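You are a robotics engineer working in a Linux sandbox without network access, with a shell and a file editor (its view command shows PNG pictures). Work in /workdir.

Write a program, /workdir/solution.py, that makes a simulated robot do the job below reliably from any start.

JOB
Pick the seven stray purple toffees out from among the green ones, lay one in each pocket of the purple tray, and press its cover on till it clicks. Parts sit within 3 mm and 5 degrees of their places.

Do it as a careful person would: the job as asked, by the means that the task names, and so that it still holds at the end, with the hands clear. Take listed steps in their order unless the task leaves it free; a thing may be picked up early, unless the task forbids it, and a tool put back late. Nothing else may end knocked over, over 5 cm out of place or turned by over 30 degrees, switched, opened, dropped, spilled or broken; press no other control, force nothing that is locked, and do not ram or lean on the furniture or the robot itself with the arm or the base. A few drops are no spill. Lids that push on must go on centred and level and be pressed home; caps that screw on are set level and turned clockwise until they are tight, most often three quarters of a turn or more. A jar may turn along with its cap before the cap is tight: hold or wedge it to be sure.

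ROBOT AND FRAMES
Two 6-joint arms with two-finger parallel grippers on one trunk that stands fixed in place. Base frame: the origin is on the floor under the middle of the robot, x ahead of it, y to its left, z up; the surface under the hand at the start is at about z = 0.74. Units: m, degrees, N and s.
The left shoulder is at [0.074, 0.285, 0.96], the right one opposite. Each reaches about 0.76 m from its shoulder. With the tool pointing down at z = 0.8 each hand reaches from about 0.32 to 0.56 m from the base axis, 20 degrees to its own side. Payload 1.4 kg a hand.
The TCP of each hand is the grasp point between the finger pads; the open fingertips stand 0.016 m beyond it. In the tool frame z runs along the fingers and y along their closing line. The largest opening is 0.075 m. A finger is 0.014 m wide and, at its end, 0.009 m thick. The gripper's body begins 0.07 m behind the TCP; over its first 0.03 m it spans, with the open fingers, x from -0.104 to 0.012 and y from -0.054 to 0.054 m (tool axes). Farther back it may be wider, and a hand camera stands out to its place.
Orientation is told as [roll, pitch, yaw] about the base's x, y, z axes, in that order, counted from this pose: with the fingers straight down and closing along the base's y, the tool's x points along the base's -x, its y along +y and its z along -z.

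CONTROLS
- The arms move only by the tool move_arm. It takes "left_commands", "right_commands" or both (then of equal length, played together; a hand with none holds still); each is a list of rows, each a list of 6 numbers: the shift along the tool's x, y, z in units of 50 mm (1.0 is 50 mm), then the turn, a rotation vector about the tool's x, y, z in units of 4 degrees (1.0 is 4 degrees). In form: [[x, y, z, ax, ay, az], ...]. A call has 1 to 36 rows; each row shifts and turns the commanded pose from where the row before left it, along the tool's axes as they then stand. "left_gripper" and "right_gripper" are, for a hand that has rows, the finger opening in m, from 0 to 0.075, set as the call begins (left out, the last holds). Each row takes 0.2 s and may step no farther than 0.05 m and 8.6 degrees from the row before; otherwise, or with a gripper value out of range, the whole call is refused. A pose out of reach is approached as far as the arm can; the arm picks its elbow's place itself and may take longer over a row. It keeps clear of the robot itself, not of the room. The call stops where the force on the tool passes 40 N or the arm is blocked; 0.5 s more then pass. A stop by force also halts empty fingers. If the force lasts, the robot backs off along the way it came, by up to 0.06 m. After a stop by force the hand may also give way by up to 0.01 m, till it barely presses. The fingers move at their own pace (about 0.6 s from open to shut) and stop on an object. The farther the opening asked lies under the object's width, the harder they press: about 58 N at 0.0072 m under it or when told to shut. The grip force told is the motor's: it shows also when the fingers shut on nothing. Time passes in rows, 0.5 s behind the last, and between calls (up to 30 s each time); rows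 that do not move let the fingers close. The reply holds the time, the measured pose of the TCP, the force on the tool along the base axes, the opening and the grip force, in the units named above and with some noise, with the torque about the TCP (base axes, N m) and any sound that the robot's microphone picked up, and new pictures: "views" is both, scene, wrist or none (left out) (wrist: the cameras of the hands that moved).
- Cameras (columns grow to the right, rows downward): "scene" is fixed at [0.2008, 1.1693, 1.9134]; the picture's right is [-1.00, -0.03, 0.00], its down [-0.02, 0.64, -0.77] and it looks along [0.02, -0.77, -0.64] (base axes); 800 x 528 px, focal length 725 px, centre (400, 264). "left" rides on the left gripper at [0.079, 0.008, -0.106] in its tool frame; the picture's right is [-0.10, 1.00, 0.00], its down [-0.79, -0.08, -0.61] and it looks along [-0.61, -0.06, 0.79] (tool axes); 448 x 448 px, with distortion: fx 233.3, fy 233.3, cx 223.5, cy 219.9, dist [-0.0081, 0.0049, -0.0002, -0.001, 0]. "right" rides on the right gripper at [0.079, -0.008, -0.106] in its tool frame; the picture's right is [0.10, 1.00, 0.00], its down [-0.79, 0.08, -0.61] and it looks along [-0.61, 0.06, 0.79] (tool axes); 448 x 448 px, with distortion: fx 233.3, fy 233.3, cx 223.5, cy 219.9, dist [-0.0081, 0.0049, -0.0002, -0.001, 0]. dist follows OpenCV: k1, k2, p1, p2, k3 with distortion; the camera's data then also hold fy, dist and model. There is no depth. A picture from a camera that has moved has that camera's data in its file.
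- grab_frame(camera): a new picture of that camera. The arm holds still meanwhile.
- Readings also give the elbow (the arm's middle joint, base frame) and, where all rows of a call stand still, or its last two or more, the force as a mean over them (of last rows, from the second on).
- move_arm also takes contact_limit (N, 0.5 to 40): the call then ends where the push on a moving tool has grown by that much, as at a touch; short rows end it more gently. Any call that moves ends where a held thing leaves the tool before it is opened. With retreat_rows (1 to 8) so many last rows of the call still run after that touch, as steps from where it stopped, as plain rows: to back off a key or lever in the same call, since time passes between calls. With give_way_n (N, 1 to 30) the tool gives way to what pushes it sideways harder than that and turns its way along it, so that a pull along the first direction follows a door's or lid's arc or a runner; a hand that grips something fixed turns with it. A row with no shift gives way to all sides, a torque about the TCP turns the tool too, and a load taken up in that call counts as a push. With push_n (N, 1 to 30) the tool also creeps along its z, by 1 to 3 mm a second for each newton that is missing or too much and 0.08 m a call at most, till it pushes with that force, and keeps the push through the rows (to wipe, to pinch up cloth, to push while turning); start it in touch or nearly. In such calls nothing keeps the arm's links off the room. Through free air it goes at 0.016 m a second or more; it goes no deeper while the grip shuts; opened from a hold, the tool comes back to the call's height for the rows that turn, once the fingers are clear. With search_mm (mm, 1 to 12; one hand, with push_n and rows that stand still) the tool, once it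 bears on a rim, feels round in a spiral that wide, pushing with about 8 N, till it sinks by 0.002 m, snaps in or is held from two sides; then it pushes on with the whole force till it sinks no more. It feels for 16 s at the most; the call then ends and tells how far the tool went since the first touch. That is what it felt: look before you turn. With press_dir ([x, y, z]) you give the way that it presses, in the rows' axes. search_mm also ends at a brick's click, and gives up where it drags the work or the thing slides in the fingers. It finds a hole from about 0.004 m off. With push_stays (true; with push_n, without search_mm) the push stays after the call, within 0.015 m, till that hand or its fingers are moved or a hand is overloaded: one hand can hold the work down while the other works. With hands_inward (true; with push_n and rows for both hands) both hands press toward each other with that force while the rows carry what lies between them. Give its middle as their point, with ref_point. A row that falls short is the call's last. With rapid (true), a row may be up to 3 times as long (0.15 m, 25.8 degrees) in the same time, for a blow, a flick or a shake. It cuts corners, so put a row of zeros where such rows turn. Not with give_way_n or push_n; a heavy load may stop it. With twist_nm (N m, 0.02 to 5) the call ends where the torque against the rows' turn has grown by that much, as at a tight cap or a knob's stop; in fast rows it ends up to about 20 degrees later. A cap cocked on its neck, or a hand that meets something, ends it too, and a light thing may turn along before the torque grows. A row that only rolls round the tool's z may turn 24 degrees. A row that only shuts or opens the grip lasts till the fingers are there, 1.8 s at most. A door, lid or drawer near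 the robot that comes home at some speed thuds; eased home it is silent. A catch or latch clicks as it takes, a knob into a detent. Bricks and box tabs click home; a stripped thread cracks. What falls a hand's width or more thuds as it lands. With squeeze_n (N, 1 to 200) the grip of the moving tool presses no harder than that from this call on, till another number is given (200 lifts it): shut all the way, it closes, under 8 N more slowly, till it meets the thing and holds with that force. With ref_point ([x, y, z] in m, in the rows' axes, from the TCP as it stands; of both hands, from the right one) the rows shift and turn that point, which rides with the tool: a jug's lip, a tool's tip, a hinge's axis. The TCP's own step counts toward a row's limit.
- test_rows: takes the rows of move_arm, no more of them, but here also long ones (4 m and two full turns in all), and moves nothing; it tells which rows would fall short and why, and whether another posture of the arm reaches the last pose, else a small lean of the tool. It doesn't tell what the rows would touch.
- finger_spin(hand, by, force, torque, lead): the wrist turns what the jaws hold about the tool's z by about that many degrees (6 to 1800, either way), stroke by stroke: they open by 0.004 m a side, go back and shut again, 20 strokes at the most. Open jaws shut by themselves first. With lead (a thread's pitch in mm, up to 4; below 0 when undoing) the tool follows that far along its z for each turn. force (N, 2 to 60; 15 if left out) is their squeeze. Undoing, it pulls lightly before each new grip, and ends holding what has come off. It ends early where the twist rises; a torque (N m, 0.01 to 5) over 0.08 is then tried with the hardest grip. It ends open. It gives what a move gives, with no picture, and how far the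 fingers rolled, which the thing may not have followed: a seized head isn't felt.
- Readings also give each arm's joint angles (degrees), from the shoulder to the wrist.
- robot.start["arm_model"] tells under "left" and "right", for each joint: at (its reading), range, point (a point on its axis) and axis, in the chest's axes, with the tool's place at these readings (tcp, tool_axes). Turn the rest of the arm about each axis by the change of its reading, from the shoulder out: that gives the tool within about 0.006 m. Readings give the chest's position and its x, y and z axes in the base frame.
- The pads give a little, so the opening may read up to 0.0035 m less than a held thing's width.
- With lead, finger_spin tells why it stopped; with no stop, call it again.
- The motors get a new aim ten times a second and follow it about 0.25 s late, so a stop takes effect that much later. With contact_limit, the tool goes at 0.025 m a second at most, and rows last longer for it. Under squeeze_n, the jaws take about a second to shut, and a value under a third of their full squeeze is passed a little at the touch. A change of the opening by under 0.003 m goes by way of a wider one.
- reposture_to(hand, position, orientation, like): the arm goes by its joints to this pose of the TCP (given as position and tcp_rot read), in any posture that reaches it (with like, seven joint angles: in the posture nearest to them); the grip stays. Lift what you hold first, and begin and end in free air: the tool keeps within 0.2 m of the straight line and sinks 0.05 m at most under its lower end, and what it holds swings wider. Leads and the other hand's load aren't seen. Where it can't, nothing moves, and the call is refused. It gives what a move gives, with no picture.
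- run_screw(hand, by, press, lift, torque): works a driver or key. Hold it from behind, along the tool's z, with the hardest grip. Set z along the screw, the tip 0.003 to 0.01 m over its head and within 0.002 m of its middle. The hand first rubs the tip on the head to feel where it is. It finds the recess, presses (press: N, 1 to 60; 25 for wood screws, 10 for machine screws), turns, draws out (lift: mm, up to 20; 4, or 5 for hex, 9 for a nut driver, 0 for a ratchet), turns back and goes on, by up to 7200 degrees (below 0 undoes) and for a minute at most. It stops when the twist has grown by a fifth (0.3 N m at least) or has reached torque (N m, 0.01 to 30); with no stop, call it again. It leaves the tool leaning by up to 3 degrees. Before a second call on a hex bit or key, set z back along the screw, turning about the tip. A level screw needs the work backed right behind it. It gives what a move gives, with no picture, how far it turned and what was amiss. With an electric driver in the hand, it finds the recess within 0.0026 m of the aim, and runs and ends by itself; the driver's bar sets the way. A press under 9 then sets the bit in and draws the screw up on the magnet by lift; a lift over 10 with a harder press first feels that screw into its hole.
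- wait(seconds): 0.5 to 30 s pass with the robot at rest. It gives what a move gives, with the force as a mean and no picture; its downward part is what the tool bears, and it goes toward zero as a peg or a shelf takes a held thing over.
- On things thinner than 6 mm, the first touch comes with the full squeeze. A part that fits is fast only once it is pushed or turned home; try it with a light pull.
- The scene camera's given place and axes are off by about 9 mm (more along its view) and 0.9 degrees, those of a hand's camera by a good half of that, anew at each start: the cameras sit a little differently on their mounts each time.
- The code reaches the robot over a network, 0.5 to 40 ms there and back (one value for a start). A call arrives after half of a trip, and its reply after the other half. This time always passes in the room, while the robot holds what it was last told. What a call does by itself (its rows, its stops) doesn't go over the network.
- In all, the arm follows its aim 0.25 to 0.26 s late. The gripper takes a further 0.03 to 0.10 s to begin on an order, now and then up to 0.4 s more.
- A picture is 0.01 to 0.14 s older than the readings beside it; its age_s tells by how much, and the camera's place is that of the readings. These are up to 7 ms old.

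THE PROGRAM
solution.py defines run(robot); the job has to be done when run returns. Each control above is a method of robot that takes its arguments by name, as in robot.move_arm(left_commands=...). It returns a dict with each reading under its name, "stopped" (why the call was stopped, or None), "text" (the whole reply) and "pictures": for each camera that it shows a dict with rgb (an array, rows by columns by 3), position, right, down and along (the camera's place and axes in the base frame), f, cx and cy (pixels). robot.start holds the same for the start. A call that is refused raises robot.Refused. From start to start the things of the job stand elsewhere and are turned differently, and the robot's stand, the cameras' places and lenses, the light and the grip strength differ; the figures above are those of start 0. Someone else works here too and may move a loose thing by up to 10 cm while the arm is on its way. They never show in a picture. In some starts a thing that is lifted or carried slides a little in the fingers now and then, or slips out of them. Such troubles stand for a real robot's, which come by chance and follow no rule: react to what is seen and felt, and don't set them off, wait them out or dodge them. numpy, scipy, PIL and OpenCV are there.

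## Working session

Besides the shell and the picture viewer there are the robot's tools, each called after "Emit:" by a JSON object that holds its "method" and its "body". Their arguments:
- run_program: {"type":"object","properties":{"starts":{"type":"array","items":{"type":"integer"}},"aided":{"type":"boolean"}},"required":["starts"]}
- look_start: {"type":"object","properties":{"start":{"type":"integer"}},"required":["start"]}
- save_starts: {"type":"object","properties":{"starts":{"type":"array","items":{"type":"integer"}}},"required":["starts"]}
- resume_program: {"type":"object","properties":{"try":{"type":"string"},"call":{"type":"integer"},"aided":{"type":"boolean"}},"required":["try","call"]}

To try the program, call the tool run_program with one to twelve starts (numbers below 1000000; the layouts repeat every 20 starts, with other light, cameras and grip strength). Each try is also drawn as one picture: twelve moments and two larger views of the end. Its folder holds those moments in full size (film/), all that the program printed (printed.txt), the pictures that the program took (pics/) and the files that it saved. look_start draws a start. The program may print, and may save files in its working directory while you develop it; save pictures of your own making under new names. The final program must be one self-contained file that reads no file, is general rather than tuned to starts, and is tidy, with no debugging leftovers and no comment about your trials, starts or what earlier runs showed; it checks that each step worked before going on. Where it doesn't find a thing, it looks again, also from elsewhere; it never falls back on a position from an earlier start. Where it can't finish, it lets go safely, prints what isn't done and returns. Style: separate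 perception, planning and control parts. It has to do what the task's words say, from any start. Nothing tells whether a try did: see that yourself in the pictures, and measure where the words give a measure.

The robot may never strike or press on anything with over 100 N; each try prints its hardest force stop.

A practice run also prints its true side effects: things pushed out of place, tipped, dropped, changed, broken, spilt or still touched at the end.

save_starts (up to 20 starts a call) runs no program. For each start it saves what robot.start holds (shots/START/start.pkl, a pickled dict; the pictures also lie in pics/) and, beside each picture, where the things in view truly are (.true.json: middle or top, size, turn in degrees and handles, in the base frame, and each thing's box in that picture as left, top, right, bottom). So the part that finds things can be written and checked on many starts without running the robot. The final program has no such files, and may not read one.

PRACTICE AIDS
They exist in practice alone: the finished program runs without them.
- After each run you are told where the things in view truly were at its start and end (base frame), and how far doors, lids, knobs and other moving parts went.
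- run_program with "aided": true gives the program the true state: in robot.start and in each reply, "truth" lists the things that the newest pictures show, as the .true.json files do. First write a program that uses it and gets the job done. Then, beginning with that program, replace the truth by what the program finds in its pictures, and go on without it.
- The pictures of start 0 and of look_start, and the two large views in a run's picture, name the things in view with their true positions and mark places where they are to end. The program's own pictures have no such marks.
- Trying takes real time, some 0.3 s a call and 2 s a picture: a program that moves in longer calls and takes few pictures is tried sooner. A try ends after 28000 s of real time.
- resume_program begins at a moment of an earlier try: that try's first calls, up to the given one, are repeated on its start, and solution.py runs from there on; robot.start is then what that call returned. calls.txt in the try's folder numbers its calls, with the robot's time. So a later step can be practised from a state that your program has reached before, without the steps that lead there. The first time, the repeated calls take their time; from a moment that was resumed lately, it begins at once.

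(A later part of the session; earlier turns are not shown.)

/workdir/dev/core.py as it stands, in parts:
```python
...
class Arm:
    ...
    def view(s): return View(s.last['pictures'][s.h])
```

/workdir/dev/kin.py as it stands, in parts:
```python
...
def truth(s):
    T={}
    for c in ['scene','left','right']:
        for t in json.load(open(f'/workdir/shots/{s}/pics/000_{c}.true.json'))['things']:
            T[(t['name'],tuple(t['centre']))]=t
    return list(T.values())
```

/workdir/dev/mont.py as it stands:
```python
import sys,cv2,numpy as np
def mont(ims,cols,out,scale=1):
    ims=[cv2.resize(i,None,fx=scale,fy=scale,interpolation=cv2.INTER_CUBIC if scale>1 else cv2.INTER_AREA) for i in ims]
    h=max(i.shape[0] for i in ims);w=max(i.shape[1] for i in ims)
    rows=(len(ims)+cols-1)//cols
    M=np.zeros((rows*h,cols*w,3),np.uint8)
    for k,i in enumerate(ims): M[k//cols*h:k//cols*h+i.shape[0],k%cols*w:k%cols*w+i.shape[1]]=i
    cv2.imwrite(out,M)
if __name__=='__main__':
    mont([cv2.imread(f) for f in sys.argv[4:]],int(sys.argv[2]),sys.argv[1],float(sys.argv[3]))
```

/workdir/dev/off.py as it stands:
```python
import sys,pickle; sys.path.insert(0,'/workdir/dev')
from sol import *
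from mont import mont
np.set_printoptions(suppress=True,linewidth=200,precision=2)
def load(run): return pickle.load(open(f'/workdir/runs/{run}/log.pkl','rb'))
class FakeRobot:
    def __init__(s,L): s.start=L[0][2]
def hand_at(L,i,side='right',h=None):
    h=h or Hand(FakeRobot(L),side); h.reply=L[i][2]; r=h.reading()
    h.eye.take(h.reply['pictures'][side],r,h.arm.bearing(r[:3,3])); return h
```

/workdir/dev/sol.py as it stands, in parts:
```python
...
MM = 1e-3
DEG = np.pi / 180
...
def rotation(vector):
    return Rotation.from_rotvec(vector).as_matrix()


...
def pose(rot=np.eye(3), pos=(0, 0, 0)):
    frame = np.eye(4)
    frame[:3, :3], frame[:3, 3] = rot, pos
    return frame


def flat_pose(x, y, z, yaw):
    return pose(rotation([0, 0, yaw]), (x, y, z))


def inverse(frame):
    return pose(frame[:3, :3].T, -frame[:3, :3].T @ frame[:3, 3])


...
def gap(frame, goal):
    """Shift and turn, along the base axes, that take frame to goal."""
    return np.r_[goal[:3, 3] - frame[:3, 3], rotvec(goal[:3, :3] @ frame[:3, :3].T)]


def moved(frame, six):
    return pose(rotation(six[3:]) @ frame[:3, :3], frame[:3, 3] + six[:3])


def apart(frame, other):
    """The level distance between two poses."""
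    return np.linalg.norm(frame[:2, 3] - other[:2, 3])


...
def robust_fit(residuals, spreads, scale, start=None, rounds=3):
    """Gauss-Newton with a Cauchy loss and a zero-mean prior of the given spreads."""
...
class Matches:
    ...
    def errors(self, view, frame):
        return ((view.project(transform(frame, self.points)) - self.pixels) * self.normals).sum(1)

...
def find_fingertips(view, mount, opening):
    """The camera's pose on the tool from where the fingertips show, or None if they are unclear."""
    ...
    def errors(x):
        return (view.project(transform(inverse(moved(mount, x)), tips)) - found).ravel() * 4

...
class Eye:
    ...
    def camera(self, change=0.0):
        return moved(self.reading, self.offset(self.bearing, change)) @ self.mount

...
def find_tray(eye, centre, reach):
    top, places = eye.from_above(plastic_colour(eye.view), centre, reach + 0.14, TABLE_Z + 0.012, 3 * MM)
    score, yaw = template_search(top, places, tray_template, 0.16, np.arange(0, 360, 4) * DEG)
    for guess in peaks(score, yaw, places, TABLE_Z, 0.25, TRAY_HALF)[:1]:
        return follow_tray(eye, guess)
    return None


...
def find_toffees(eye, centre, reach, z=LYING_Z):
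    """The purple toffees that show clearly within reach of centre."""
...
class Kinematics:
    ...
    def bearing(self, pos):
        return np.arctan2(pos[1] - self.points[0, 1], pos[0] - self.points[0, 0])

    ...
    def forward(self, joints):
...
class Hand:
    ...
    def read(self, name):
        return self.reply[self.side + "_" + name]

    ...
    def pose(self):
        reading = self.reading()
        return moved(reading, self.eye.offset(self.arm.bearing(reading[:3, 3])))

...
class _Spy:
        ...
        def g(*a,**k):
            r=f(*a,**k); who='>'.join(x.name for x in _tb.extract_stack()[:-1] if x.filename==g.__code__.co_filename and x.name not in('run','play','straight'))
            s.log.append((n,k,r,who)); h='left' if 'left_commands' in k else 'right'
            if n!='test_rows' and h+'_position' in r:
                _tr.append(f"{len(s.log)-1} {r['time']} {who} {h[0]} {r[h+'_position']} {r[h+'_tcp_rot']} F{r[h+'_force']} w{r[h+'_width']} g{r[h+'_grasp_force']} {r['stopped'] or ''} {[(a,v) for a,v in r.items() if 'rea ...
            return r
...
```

Emit:
{"method": "run_program", "body": {"starts": [3,5,16]}}

```text
start 3: the program ran to its end; ended at 50 s after 25 calls; force stops 0; side effects: none; picture: runs/012_start3/film.png
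truly, at the start (base frame, m): tasting tray middle [0.241, -0.348, 0.747], turned -88.0 degrees; purple toffee middle [0.252, 0.051, 0.752], turned 175.0 degrees; purple toffee middle [0.255, -0.096, 0.752], turned 171.0 degrees; purple toffee middle [0.344, 0.096, 0.752], turned -8.0 degrees; purple toffee middle [0.334, -0.004, 0.752], turned 137.0 degrees; purple toffee middle [0.346, -0.141, 0.752], turned -80.0 degrees; purple toffee middle [0.413, 0.055, 0.752], turned 12.0 degrees; purple toffee middle [0.435, -0.057, 0.752], turned -174.0 degrees; tray cover middle [0.511, -0.36, 0.765], turned 128.0 degrees; green toffee middle [0.273, -0.049, 0.752], turned -103.0 degrees; green toffee middle [0.256, 0.0, 0.752], turned 80.0 degrees; green toffee middle [0.346, -0.088, 0.752], turned -84.0 degrees; green toffee middle [0.356, -0.052, 0.752], turned 96.0 degrees; low sweet bin middle [0.344, -0.024, 0.765], turned -87.0 degrees; green toffee middle [0.267, -0.159, 0.752], turned 102.0 degrees; green toffee middle [0.327, 0.048, 0.752], turned -93.0 degrees
truly, at the end (base frame, m): tasting tray middle [0.241, -0.348, 0.747], turned -88.0 degrees; purple toffee middle [0.252, 0.051, 0.752], turned 175.0 degrees; purple toffee middle [0.255, -0.096, 0.752], turned 171.0 degrees; purple toffee middle [0.344, 0.096, 0.752], turned -8.0 degrees; purple toffee middle [0.334, -0.004, 0.752], turned 137.0 degrees; purple toffee middle [0.346, -0.141, 0.752], turned -80.0 degrees; purple toffee middle [0.413, 0.055, 0.752], turned 12.0 degrees; purple toffee middle [0.435, -0.057, 0.752], turned -174.0 degrees; tray cover middle [0.511, -0.36, 0.765], turned 128.0 degrees; green toffee middle [0.327, 0.048, 0.752], turned -93.0 degrees; green toffee middle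 [0.264, 0.107, 0.752], turned -86.0 degrees; green toffee middle [0.42, 0.108, 0.752], turned 94.0 degrees; stand post middle [0.293, 0.205, 0.795], turned -90.0 degrees; low sweet bin middle [0.344, -0.024, 0.765], turned -87.0 degrees; green toffee middle [0.412, 0.002, 0.752], turned -74.0 degrees; green toffee middle [0.256, 0.0, 0.752], turned 80.0 degrees

start 5: the program ran to its end; ended at 58 s after 31 calls; force stops 0; side effects: none; picture: runs/012_start5/film.png
truly, at the start (base frame, m): tasting tray middle [0.242, -0.296, 0.747], turned -79.0 degrees; purple toffee middle [0.231, 0.143, 0.752], turned 176.0 degrees; purple toffee middle [0.235, -0.004, 0.752], turned 172.0 degrees; purple toffee middle [0.322, 0.189, 0.752], turned -7.0 degrees; purple toffee middle [0.313, 0.09, 0.752], turned 138.0 degrees; purple toffee middle [0.326, -0.048, 0.752], turned -79.0 degrees; purple toffee middle [0.392, 0.149, 0.752], turned 13.0 degrees; purple toffee middle [0.415, 0.037, 0.752], turned -173.0 degrees; tray cover middle [0.538, -0.272, 0.765], turned -20.0 degrees; green toffee middle [0.252, 0.044, 0.752], turned -102.0 degrees; green toffee middle [0.326, 0.005, 0.752], turned -83.0 degrees; green toffee middle [0.335, 0.042, 0.752], turned 97.0 degrees; green toffee middle [0.235, 0.093, 0.752], turned 81.0 degrees; low sweet bin middle [0.324, 0.069, 0.765], turned -86.0 degrees; green toffee middle [0.247, -0.066, 0.752], turned 103.0 degrees; green toffee middle [0.306, 0.141, 0.752], turned -92.0 degrees
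truly, at the end (base frame, m): tasting tray middle [0.242, -0.296, 0.747], turned -79.0 degrees; purple toffee middle [0.231, 0.143, 0.752], turned 176.0 degrees; purple toffee middle [0.235, -0.004, 0.752], turned 172.0 degrees; purple toffee middle [0.322, 0.189, 0.752], turned -7.0 degrees; purple toffee middle [0.313, 0.09, 0.752], turned 138.0 degrees; purple toffee middle [0.326, -0.048, 0.752], turned -79.0 degrees; purple toffee middle [0.392, 0.149, 0.752], turned 13.0 degrees; purple toffee middle [0.415, 0.037, 0.752], turned -173.0 degrees; tray cover middle [0.538, -0.272, 0.765], turned -20.0 degrees; green toffee middle [0.335, 0.042, 0.752], turned 97.0 degrees; low sweet bin middle [0.324, 0.069, 0.765], turned -86.0 degrees; green toffee middle [0.391, 0.096, 0.752], turned -73.0 degrees; green toffee middle [0.326, 0.005, 0.752], turned -83.0 degrees; green toffee middle [0.306, 0.141, 0.752], turned -92.0 degrees; green toffee middle [0.252, 0.044, 0.752], turned -102.0 degrees; green toffee middle [0.235, 0.093, 0.752], turned 81.0 degrees

start 16: the program ran to its end; ended at 48 s after 25 calls; force stops 0; side effects: none; picture: runs/012_start16/film.png
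truly, at the start (base frame, m): tasting tray middle [0.24, -0.27, 0.747], turned -88.0 degrees; purple toffee middle [0.217, 0.1, 0.752], turned 175.0 degrees; purple toffee middle [0.22, -0.047, 0.752], turned 171.0 degrees; purple toffee middle [0.309, 0.145, 0.752], turned -8.0 degrees; purple toffee middle [0.299, 0.045, 0.752], turned 137.0 degrees; purple toffee middle [0.31, -0.092, 0.752], turned -80.0 degrees; purple toffee middle [0.378, 0.103, 0.752], turned 12.0 degrees; purple toffee middle [0.4, -0.009, 0.752], turned -174.0 degrees; tray cover middle [0.443, -0.309, 0.765], turned -98.0 degrees; green toffee middle [0.237, 0.0, 0.752], turned -103.0 degrees; green toffee middle [0.311, -0.039, 0.752], turned -84.0 degrees; green toffee middle [0.321, -0.003, 0.752], turned 96.0 degrees; low sweet bin middle [0.309, 0.025, 0.765], turned -87.0 degrees; green toffee middle [0.221, 0.049, 0.752], turned 80.0 degrees; green toffee middle [0.231, -0.11, 0.752], turned 102.0 degrees; green toffee middle [0.292, 0.097, 0.752], turned -93.0 degrees
truly, at the end (base frame, m): tasting tray middle [0.24, -0.27, 0.747], turned -88.0 degrees; purple toffee middle [0.217, 0.1, 0.752], turned 175.0 degrees; purple toffee middle [0.22, -0.047, 0.752], turned 171.0 degrees; purple toffee middle [0.309, 0.145, 0.752], turned -8.0 degrees; purple toffee middle [0.299, 0.045, 0.752], turned 137.0 degrees; purple toffee middle [0.31, -0.092, 0.752], turned -80.0 degrees; purple toffee middle [0.378, 0.103, 0.752], turned 12.0 degrees; purple toffee middle [0.4, -0.009, 0.752], turned -174.0 degrees; tray cover middle [0.443, -0.309, 0.765], turned -98.0 degrees; green toffee middle [0.377, 0.05, 0.752], turned -74.0 degrees; low sweet bin middle [0.309, 0.025, 0.765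], turned -87.0 degrees; green toffee middle [0.292, 0.097, 0.752], turned -93.0 degrees; green toffee middle [0.321, -0.003, 0.752], turned 96.0 degrees; green toffee middle [0.385, 0.157, 0.752], turned 94.0 degrees; green toffee middle [0.311, -0.039, 0.752], turned -84.0 degrees; green toffee middle [0.221, 0.049, 0.752], turned 80.0 degrees
```

```bash
cd /workdir/dev; cat > an12.py <<'E'
from off import *
from kin import truth
from scipy.optimize import least_squares
import sol
D={}
for s in (3,5,16):
    L=load(f'012_start{s}');h=hand_at(L,2);e=h.eye;e.mount=find_fingertips(e.view,inverse(e.reading)@e.view.pose,h.read('width'))
    T=truth(s);tr=[t for t in T if t['name']=='tasting tray'][0];TR=flat_pose(*tr['centre'][:2],.74,tr['yaw']*DEG)
    TF=[flat_pose(*t['centre'],t['yaw']*DEG) for t in T if t['name']=='purple toffee']
    rows=[]
    for i in range(4,len(L)):
        hand_at(L,i,h=h);r=e.reading
        if i==4: find_tray(e,TR[:2,3],.05)
        if r[1,3]<-.17:
            f=find_tray(e,TR[:2,3],.05)
            if f is None: print('miss',i);continue
            things=[(match_tray,TR)];C=TR@inverse(f)@e.camera()
        else:
            F=find_toffees(e,np.array([.32,0.03]),.22)
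            if len(F)<3: continue
            pairs=[(f,min(TF,key=lambda t:apart(t,f))) for f in F];things=[(match_toffee,t) for f,t in pairs]
            a=np.array([f[:3,3] for f,t in pairs]);b=np.array([t[:3,3] for f,t in pairs]);R=Rotation.align_vectors(b-b.mean(0),a-a.mean(0))[0].as_matrix()
            C=pose(R,b.mean(0)-R@a.mean(0))@e.camera()
        x=np.zeros(6)
        for rad in (6,4,3,2.5):
            M=[m(e.view,inverse(moved(C,x))@t,rad) for m,t in things]
            x=robust_fit(lambda x:np.concatenate([m.errors(e.view,inverse(moved(C,x))@t) for m,(_,t) in zip(M,things)]),[.1]*3+[1]*3,rad/5,x)
        H=moved(C,x)@inverse(e.mount);g=gap(r,H);q=np.array(h.read('joint angles'))[h.arm.used]*DEG
        rows.append((i,r,g,q,h.arm.forward(q)[1],len(things)))
        b=h.arm.bearing(r[:3,3])
        print(s,i,len(things),(q/DEG).round(),'pos',g[:3]/MM,'rot base',g[3:]/DEG,'arm',rotation([0,0,-b])@g[3:]/DEG)
    D[s]=rows
pickle.dump(D,open('/workdir/tmp/err.pkl','wb'))
E
python3 an12.py
```

```text
3 4 1 [-8. 23. 97. 75. 90. -0.] pos [ 1.44  0.48 -7.16] rot base [-2.42 -4.89  3.89] arm [-1.68 -5.19  3.89]
3 5 1 [-38.  18. 117.  62.  80.  40.] pos [-7.73 -6.61 -9.07] rot base [-4.12 -2.82  4.21] arm [-2.65 -4.23  4.21]
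3 6 1 [-16.  -6. 134.  53.  97.  64.] pos [-2.62 -3.63 -0.82] rot base [-3.09 -3.04  3.15] arm [-2.5  -3.55  3.15]
3 7 1 [-26.  27. 106.  67.  84.  18.] pos [-3.72 -5.06 -9.2 ] rot base [-3.45 -4.06  4.08] arm [-1.98 -4.95  4.08]
3 8 1 [-15.  -6. 134.  48.  93.  29.] pos [-1.1  -4.26 -0.68] rot base [-3.36 -3.41  2.91] arm [-2.62 -4.01  2.91]
3 9 1 [ -9.  29. 101.  70.  91.  -8.] pos [ 0.77 -2.59 -8.36] rot base [-1.8  -4.92  3.64] arm [-0.88 -5.17  3.64]
3 10 1 [-14.  -6. 134.  48.  86. -13.] pos [ 0.72 -3.71 -0.5 ] rot base [-3.27 -4.48  3.13] arm [-2.17 -5.1   3.13]
3 11 1 [  8.  20. 113.  63.  96. -36.] pos [ 3.57  3.63 -5.74] rot base [-0.03 -5.19  3.49] arm [ 0.2  -5.19  3.49]
3 12 1 [-12.  -6. 133.  52.  80. -56.] pos [ 2.07 -3.22 -0.22] rot base [-2.25 -5.08  3.27] arm [-0.94 -5.48  3.27]
3 13 1 [ 19.   7. 129.  56. 100. -60.] pos [ 4.12  7.75 -2.34] rot base [ 1.   -4.68  3.3 ] arm [ 0.9 -4.7  3.3]
3 14 1 [-12.  -4. 132.  57.  78. -91.] pos [ 2.64 -1.55  0.39] rot base [-1.6  -5.39  3.28] arm [-0.24 -5.62  3.28]
3 15 1 [ 15.   2. 139.  39.  78. -65.] pos [3.71 5.82 0.79] rot base [ 0.49 -5.98  2.85] arm [-0.89 -5.94  2.85]
3 16 1 [ 11.   5. 138.  34.  83. -29.] pos [2.76 4.58 0.27] rot base [-0.64 -5.73  3.2 ] arm [-1.69 -5.51  3.2 ]
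3 17 1 [  5.   6. 137.  32.  89.   5.] pos [1.84 2.58 0.04] rot base [-1.85 -5.17  3.2 ] arm [-2.49 -4.89  3.2 ]
3 18 1 [-27.  10. 132.  34.  84. -26.] pos [-0.73 -6.56 -0.8 ] rot base [-3.93 -3.83  2.93] arm [-1.73 -5.21  2.93]
3 19 1 [-32.  11. 131.  34.  89.   8.] pos [-2.91 -6.86 -1.28] rot base [-4.15 -2.87  3.21] arm [-2.14 -4.57  3.21]
3 20 1 [-36.  10. 132.  36.  95.  43.] pos [-5.3  -7.31 -1.71] rot base [-3.81 -1.92  3.25] arm [-2.17 -3.67  3.25]
3 21 5 [45. 38. 79. 60. 95. 45.] pos [-1.38 11.76 -0.56] rot base [ 1.15 -4.66  2.97] arm [-2.64 -4.    2.97]
3 22 5 [47. 40. 78. 58. 89.  2.] pos [ 0.   12.81 -0.88] rot base [ 2.   -5.39  2.54] arm [-2.63 -5.11  2.54]
3 23 4 [ 49.  39.  79.  59.  82. -40.] pos [-0.54 14.56 -1.29] rot base [ 3.2  -5.25  2.49] arm [-1.79 -5.88  2.49]
3 24 3 [ 54.  54.  57.  66.  82. -35.] pos [-1.66 17.08 -0.77] rot base [ 3.6  -4.86  2.59] arm [-1.84 -5.76  2.59]
5 4 1 [-8. 22. 96. 77. 90. -0.] pos [ 3.68 -0.79 -5.03] rot base [-2.26 -2.06 -2.32] arm [-1.97 -2.33 -2.32]
5 5 1 [-24.   9. 124.  57.  78.  48.] pos [ 3.81 -2.92 -4.57] rot base [-2.67 -0.6  -1.65] arm [-2.58 -0.91 -1.65]
5 6 1 [ -1. -10. 135.  56.  98.  78.] pos [ 2.73 -3.93 -0.62] rot base [-1.66 -2.59 -2.86] arm [-1.86 -2.44 -2.86]
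5 7 1 [-18.  19. 112.  64.  82.  26.] pos [ 2.74 -3.21 -5.25] rot base [-2.86 -1.28 -2.16] arm [-2.68 -1.62 -2.16]
5 8 1 [ -1. -12. 137.  51.  95.  44.] pos [ 2.82 -2.35 -0.9 ] rot base [-1.46 -2.5  -3.13] arm [-1.63 -2.4  -3.13]
5 9 1 [ -0.  24. 105.  68.  88.  -1.] pos [ 2.42 -1.   -4.75] rot base [-2.6  -2.62 -2.57] arm [-2.64 -2.57 -2.57]
5 10 1 [ -0. -14. 137.  48.  88.  -0.] pos [ 1.33 -0.84 -0.27] rot base [-1.06 -2.25 -2.97] arm [-1.12 -2.23 -2.97]
5 11 1 [ 17.  18. 112.  65.  94. -27.] pos [ 0.97  1.46 -3.75] rot base [-1.49 -3.45 -2.68] arm [-2.01 -3.18 -2.68]
5 12 1 [ -1. -13. 137.  51.  81. -45.] pos [-0.05 -1.48 -0.32] rot base [-0.89 -1.7  -2.74] arm [-0.81 -1.74 -2.74]
5 13 1 [ 29.   7. 126.  58.  99. -50.] pos [-0.09  2.34 -2.45] rot base [-0.33 -3.74 -2.8 ] arm [-1.16 -3.57 -2.8 ]
5 14 1 [ -1. -11. 136.  57.  78. -81.] pos [-1.12 -2.53 -0.24] rot base [-1.06 -1.69 -2.61] arm [-0.94 -1.76 -2.61]
5 15 1 [ 42.  23. 120.  50.  96. -38.] pos [-0.57  3.61 -4.24] rot base [-0.73 -3.61 -2.55] arm [-2.46 -2.74 -2.55]
5 16 1 [ 25.   0. 140.  37.  80. -54.] pos [-1.67  0.88 -0.18] rot base [-0.52 -2.41 -2.93] arm [-1.43 -2.01 -2.93]
5 17 1 [ 27.  32. 109.  56.  91. -13.] pos [ 1.26  2.87 -5.51] rot base [-1.57 -3.72 -2.53] arm [-2.96 -2.74 -2.53]
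5 18 1 [ 22.   2. 138.  33.  85. -18.] pos [ 0.23  2.15 -0.56] rot base [-0.63 -2.34 -2.95] arm [-1.47 -1.93 -2.95]
5 19 1 [ 12.  32. 108.  57.  85.  11.] pos [ 2.31  1.58 -6.1 ] rot base [-2.46 -2.96 -2.07] arm [-3.23 -2.09 -2.07]
5 20 1 [ 17.   3. 138.  33.  91.  17.] pos [ 2.04  1.33 -1.31] rot base [-0.74 -2.59 -2.96] arm [-1.56 -2.19 -2.96]
5 21 1 [-12.  31. 109.  56.  91. -12.] pos [ 2.65 -1.66 -5.01] rot base [-2.23 -2.44 -2.36] arm [-1.52 -2.93 -2.36]
5 22 1 [-18.   2. 139.  32.  85. -17.] pos [ 1.41 -2.33 -0.54] rot base [-1.26 -1.78 -2.93] arm [-0.68 -2.08 -2.93]
5 23 1 [-21.  21. 119.  53.  85.   3.] pos [ 2.54 -3.28 -4.9 ] rot base [-2.37 -1.56 -2.38] arm [-1.82 -2.19 -2.38]
5 24 1 [-22.   2. 138.  31.  91.  18.] pos [ 2.36 -3.78 -0.77] rot base [-1.5  -1.82 -2.85] arm [-0.79 -2.22 -2.85]
5 25 1 [-25.   7. 133.  43.  87.  25.] pos [ 2.85 -3.29 -1.89] rot base [-1.9  -1.58 -2.59] arm [-1.36 -2.06 -2.59]
5 26 1 [-25.   2. 139.  34.  94.  53.] pos [ 2.88 -4.79 -0.57] rot base [-1.54 -1.68 -2.59] arm [-0.9  -2.09 -2.59]
5 27 4 [45. 35. 85. 54. 97. 45.] pos [ 1.71  3.77 -3.25] rot base [ 0.39 -2.44 -3.13] arm [-1.51 -1.96 -3.13]
5 28 6 [46. 35. 85. 52. 90.  2.] pos [-0.29  3.91 -3.94] rot base [ 0.21 -2.66 -3.38] arm [-1.8  -1.97 -3.38]
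5 29 6 [ 48.  34.  86.  54.  83. -41.] pos [-2.42  2.67 -3.97] rot base [-0.13 -2.26 -3.39] arm [-1.73 -1.47 -3.39]
5 30 4 [ 53.  48.  67.  58.  84. -36.] pos [-3.16  4.03 -5.01] rot base [ 0.63 -2.54 -3.36] arm [-1.62 -2.06 -3.36]
5 31 4 [52. 49. 65. 58. 90.  7.] pos [-3.52  6.16 -5.7 ] rot base [ 0.47 -2.77 -3.07] arm [-1.9  -2.07 -3.07]
16 4 1 [-8. 24. 94. 77. 90. -0.] pos [ 4.13  1.49 -1.02] rot base [1.24 0.85 1.27] arm [1.11 1.01 1.27]
16 5 1 [-24.   4. 131.  53.  79.  54.] pos [ 2.28  2.72 -0.17] rot base [1.02 0.56 1.39] arm [0.96 0.65 1.39]
16 6 1 [  7. -12. 138.  53. 101.  88.] pos [-1.09 -0.15 -1.55] rot base [0.16 1.75 1.15] arm [0.48 1.69 1.15]
16 7 1 [-12.  16. 117.  59.  83.  32.] pos [ 2.96  1.17 -0.03] rot base [0.78 0.59 1.25] arm [0.76 0.61 1.25]
16 8 1 [  8. -13. 139.  48.  99.  53.] pos [-0.53 -1.   -1.89] rot base [-0.03  1.7   1.12] arm [0.28 1.68 1.12]
16 9 1 [  6.  23. 107.  64.  90.   6.] pos [ 3.55 -0.35 -0.51] rot base [0.72 0.99 1.08] arm [0.84 0.89 1.08]
16 10 1 [ 10. -14. 139.  44.  93.   9.] pos [ 0.68 -1.64 -1.89] rot base [0.18 1.26 1.33] arm [0.39 1.21 1.33]
16 11 1 [ 24.  20. 111.  62.  96. -20.] pos [ 4.07 -1.73 -1.07] rot base [0.44 1.37 0.74] arm [0.8  1.2  0.74]
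16 12 1 [ 12. -14. 139.  46.  86. -33.] pos [ 1.6  -0.96 -2.21] rot base [0.33 1.16 1.54] arm [0.48 1.11 1.54]
16 13 1 [ 37.  11. 124.  56. 101. -41.] pos [ 4.45 -0.89 -2.12] rot base [-0.03  1.75  1.03] arm [0.61 1.64 1.03]
16 14 1 [ 12. -14. 139.  50.  82. -68.] pos [ 1.33  0.15 -2.12] rot base [0.64 1.1  1.46] arm [0.77 1.02 1.46]
16 15 1 [ 34.   1. 140.  31.  84. -45.] pos [ 3.01 -2.78 -2.67] rot base [-0.26  1.09  1.24] arm [0.34 1.07 1.24]
16 16 1 [ 30.   3. 138.  28.  89. -10.] pos [ 2.1  -2.92 -2.07] rot base [-0.27  1.06  1.44] arm [0.28 1.06 1.44]
16 17 1 [ 25.   3. 138.  28.  95.  24.] pos [ 1.36 -2.78 -2.45] rot base [-0.49  1.27  1.59] arm [0.11 1.36 1.59]
16 18 1 [ -8.  -0. 142.  28.  90.  -8.] pos [ 2.15  0.81 -2.29] rot base [0.74 1.02 1.44] arm [0.55 1.13 1.44]
16 19 1 [-13.  -1. 142.  28.  95.  26.] pos [ 1.07  1.67 -2.23] rot base [0.87 1.08 1.67] arm [0.61 1.24 1.67]
16 20 1 [-18.  -3. 144.  33. 100.  61.] pos [ 0.9   2.36 -2.43] rot base [1.23 1.36 1.73] arm [0.83 1.63 1.73]
16 21 5 [46. 33. 88. 51. 99. 46.] pos [ 1.18 -7.02 -5.72] rot base [-1.2   1.35  1.55] arm [0.18 1.8  1.55]
16 22 5 [48. 33. 88. 48. 92.  4.] pos [ 4.29 -7.36 -5.48] rot base [-0.83  1.15  1.2 ] arm [0.29 1.39 1.2 ]
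16 23 5 [ 50.  33.  89.  50.  85. -39.] pos [ 4.17 -5.72 -6.28] rot base [-0.87  1.24  1.13] arm [0.35 1.47 1.13]
16 24 4 [ 56.  45.  71.  54.  85. -34.] pos [ 3.78 -6.95 -6.52] rot base [-0.45  0.85  1.15] arm [0.42 0.86 1.15]
16 25 5 [53. 47. 68. 53. 92.  8.] pos [ 2.84 -6.42 -6.  ] rot base [-1.11  0.93  1.55] arm [0.08 1.44 1.55]
```

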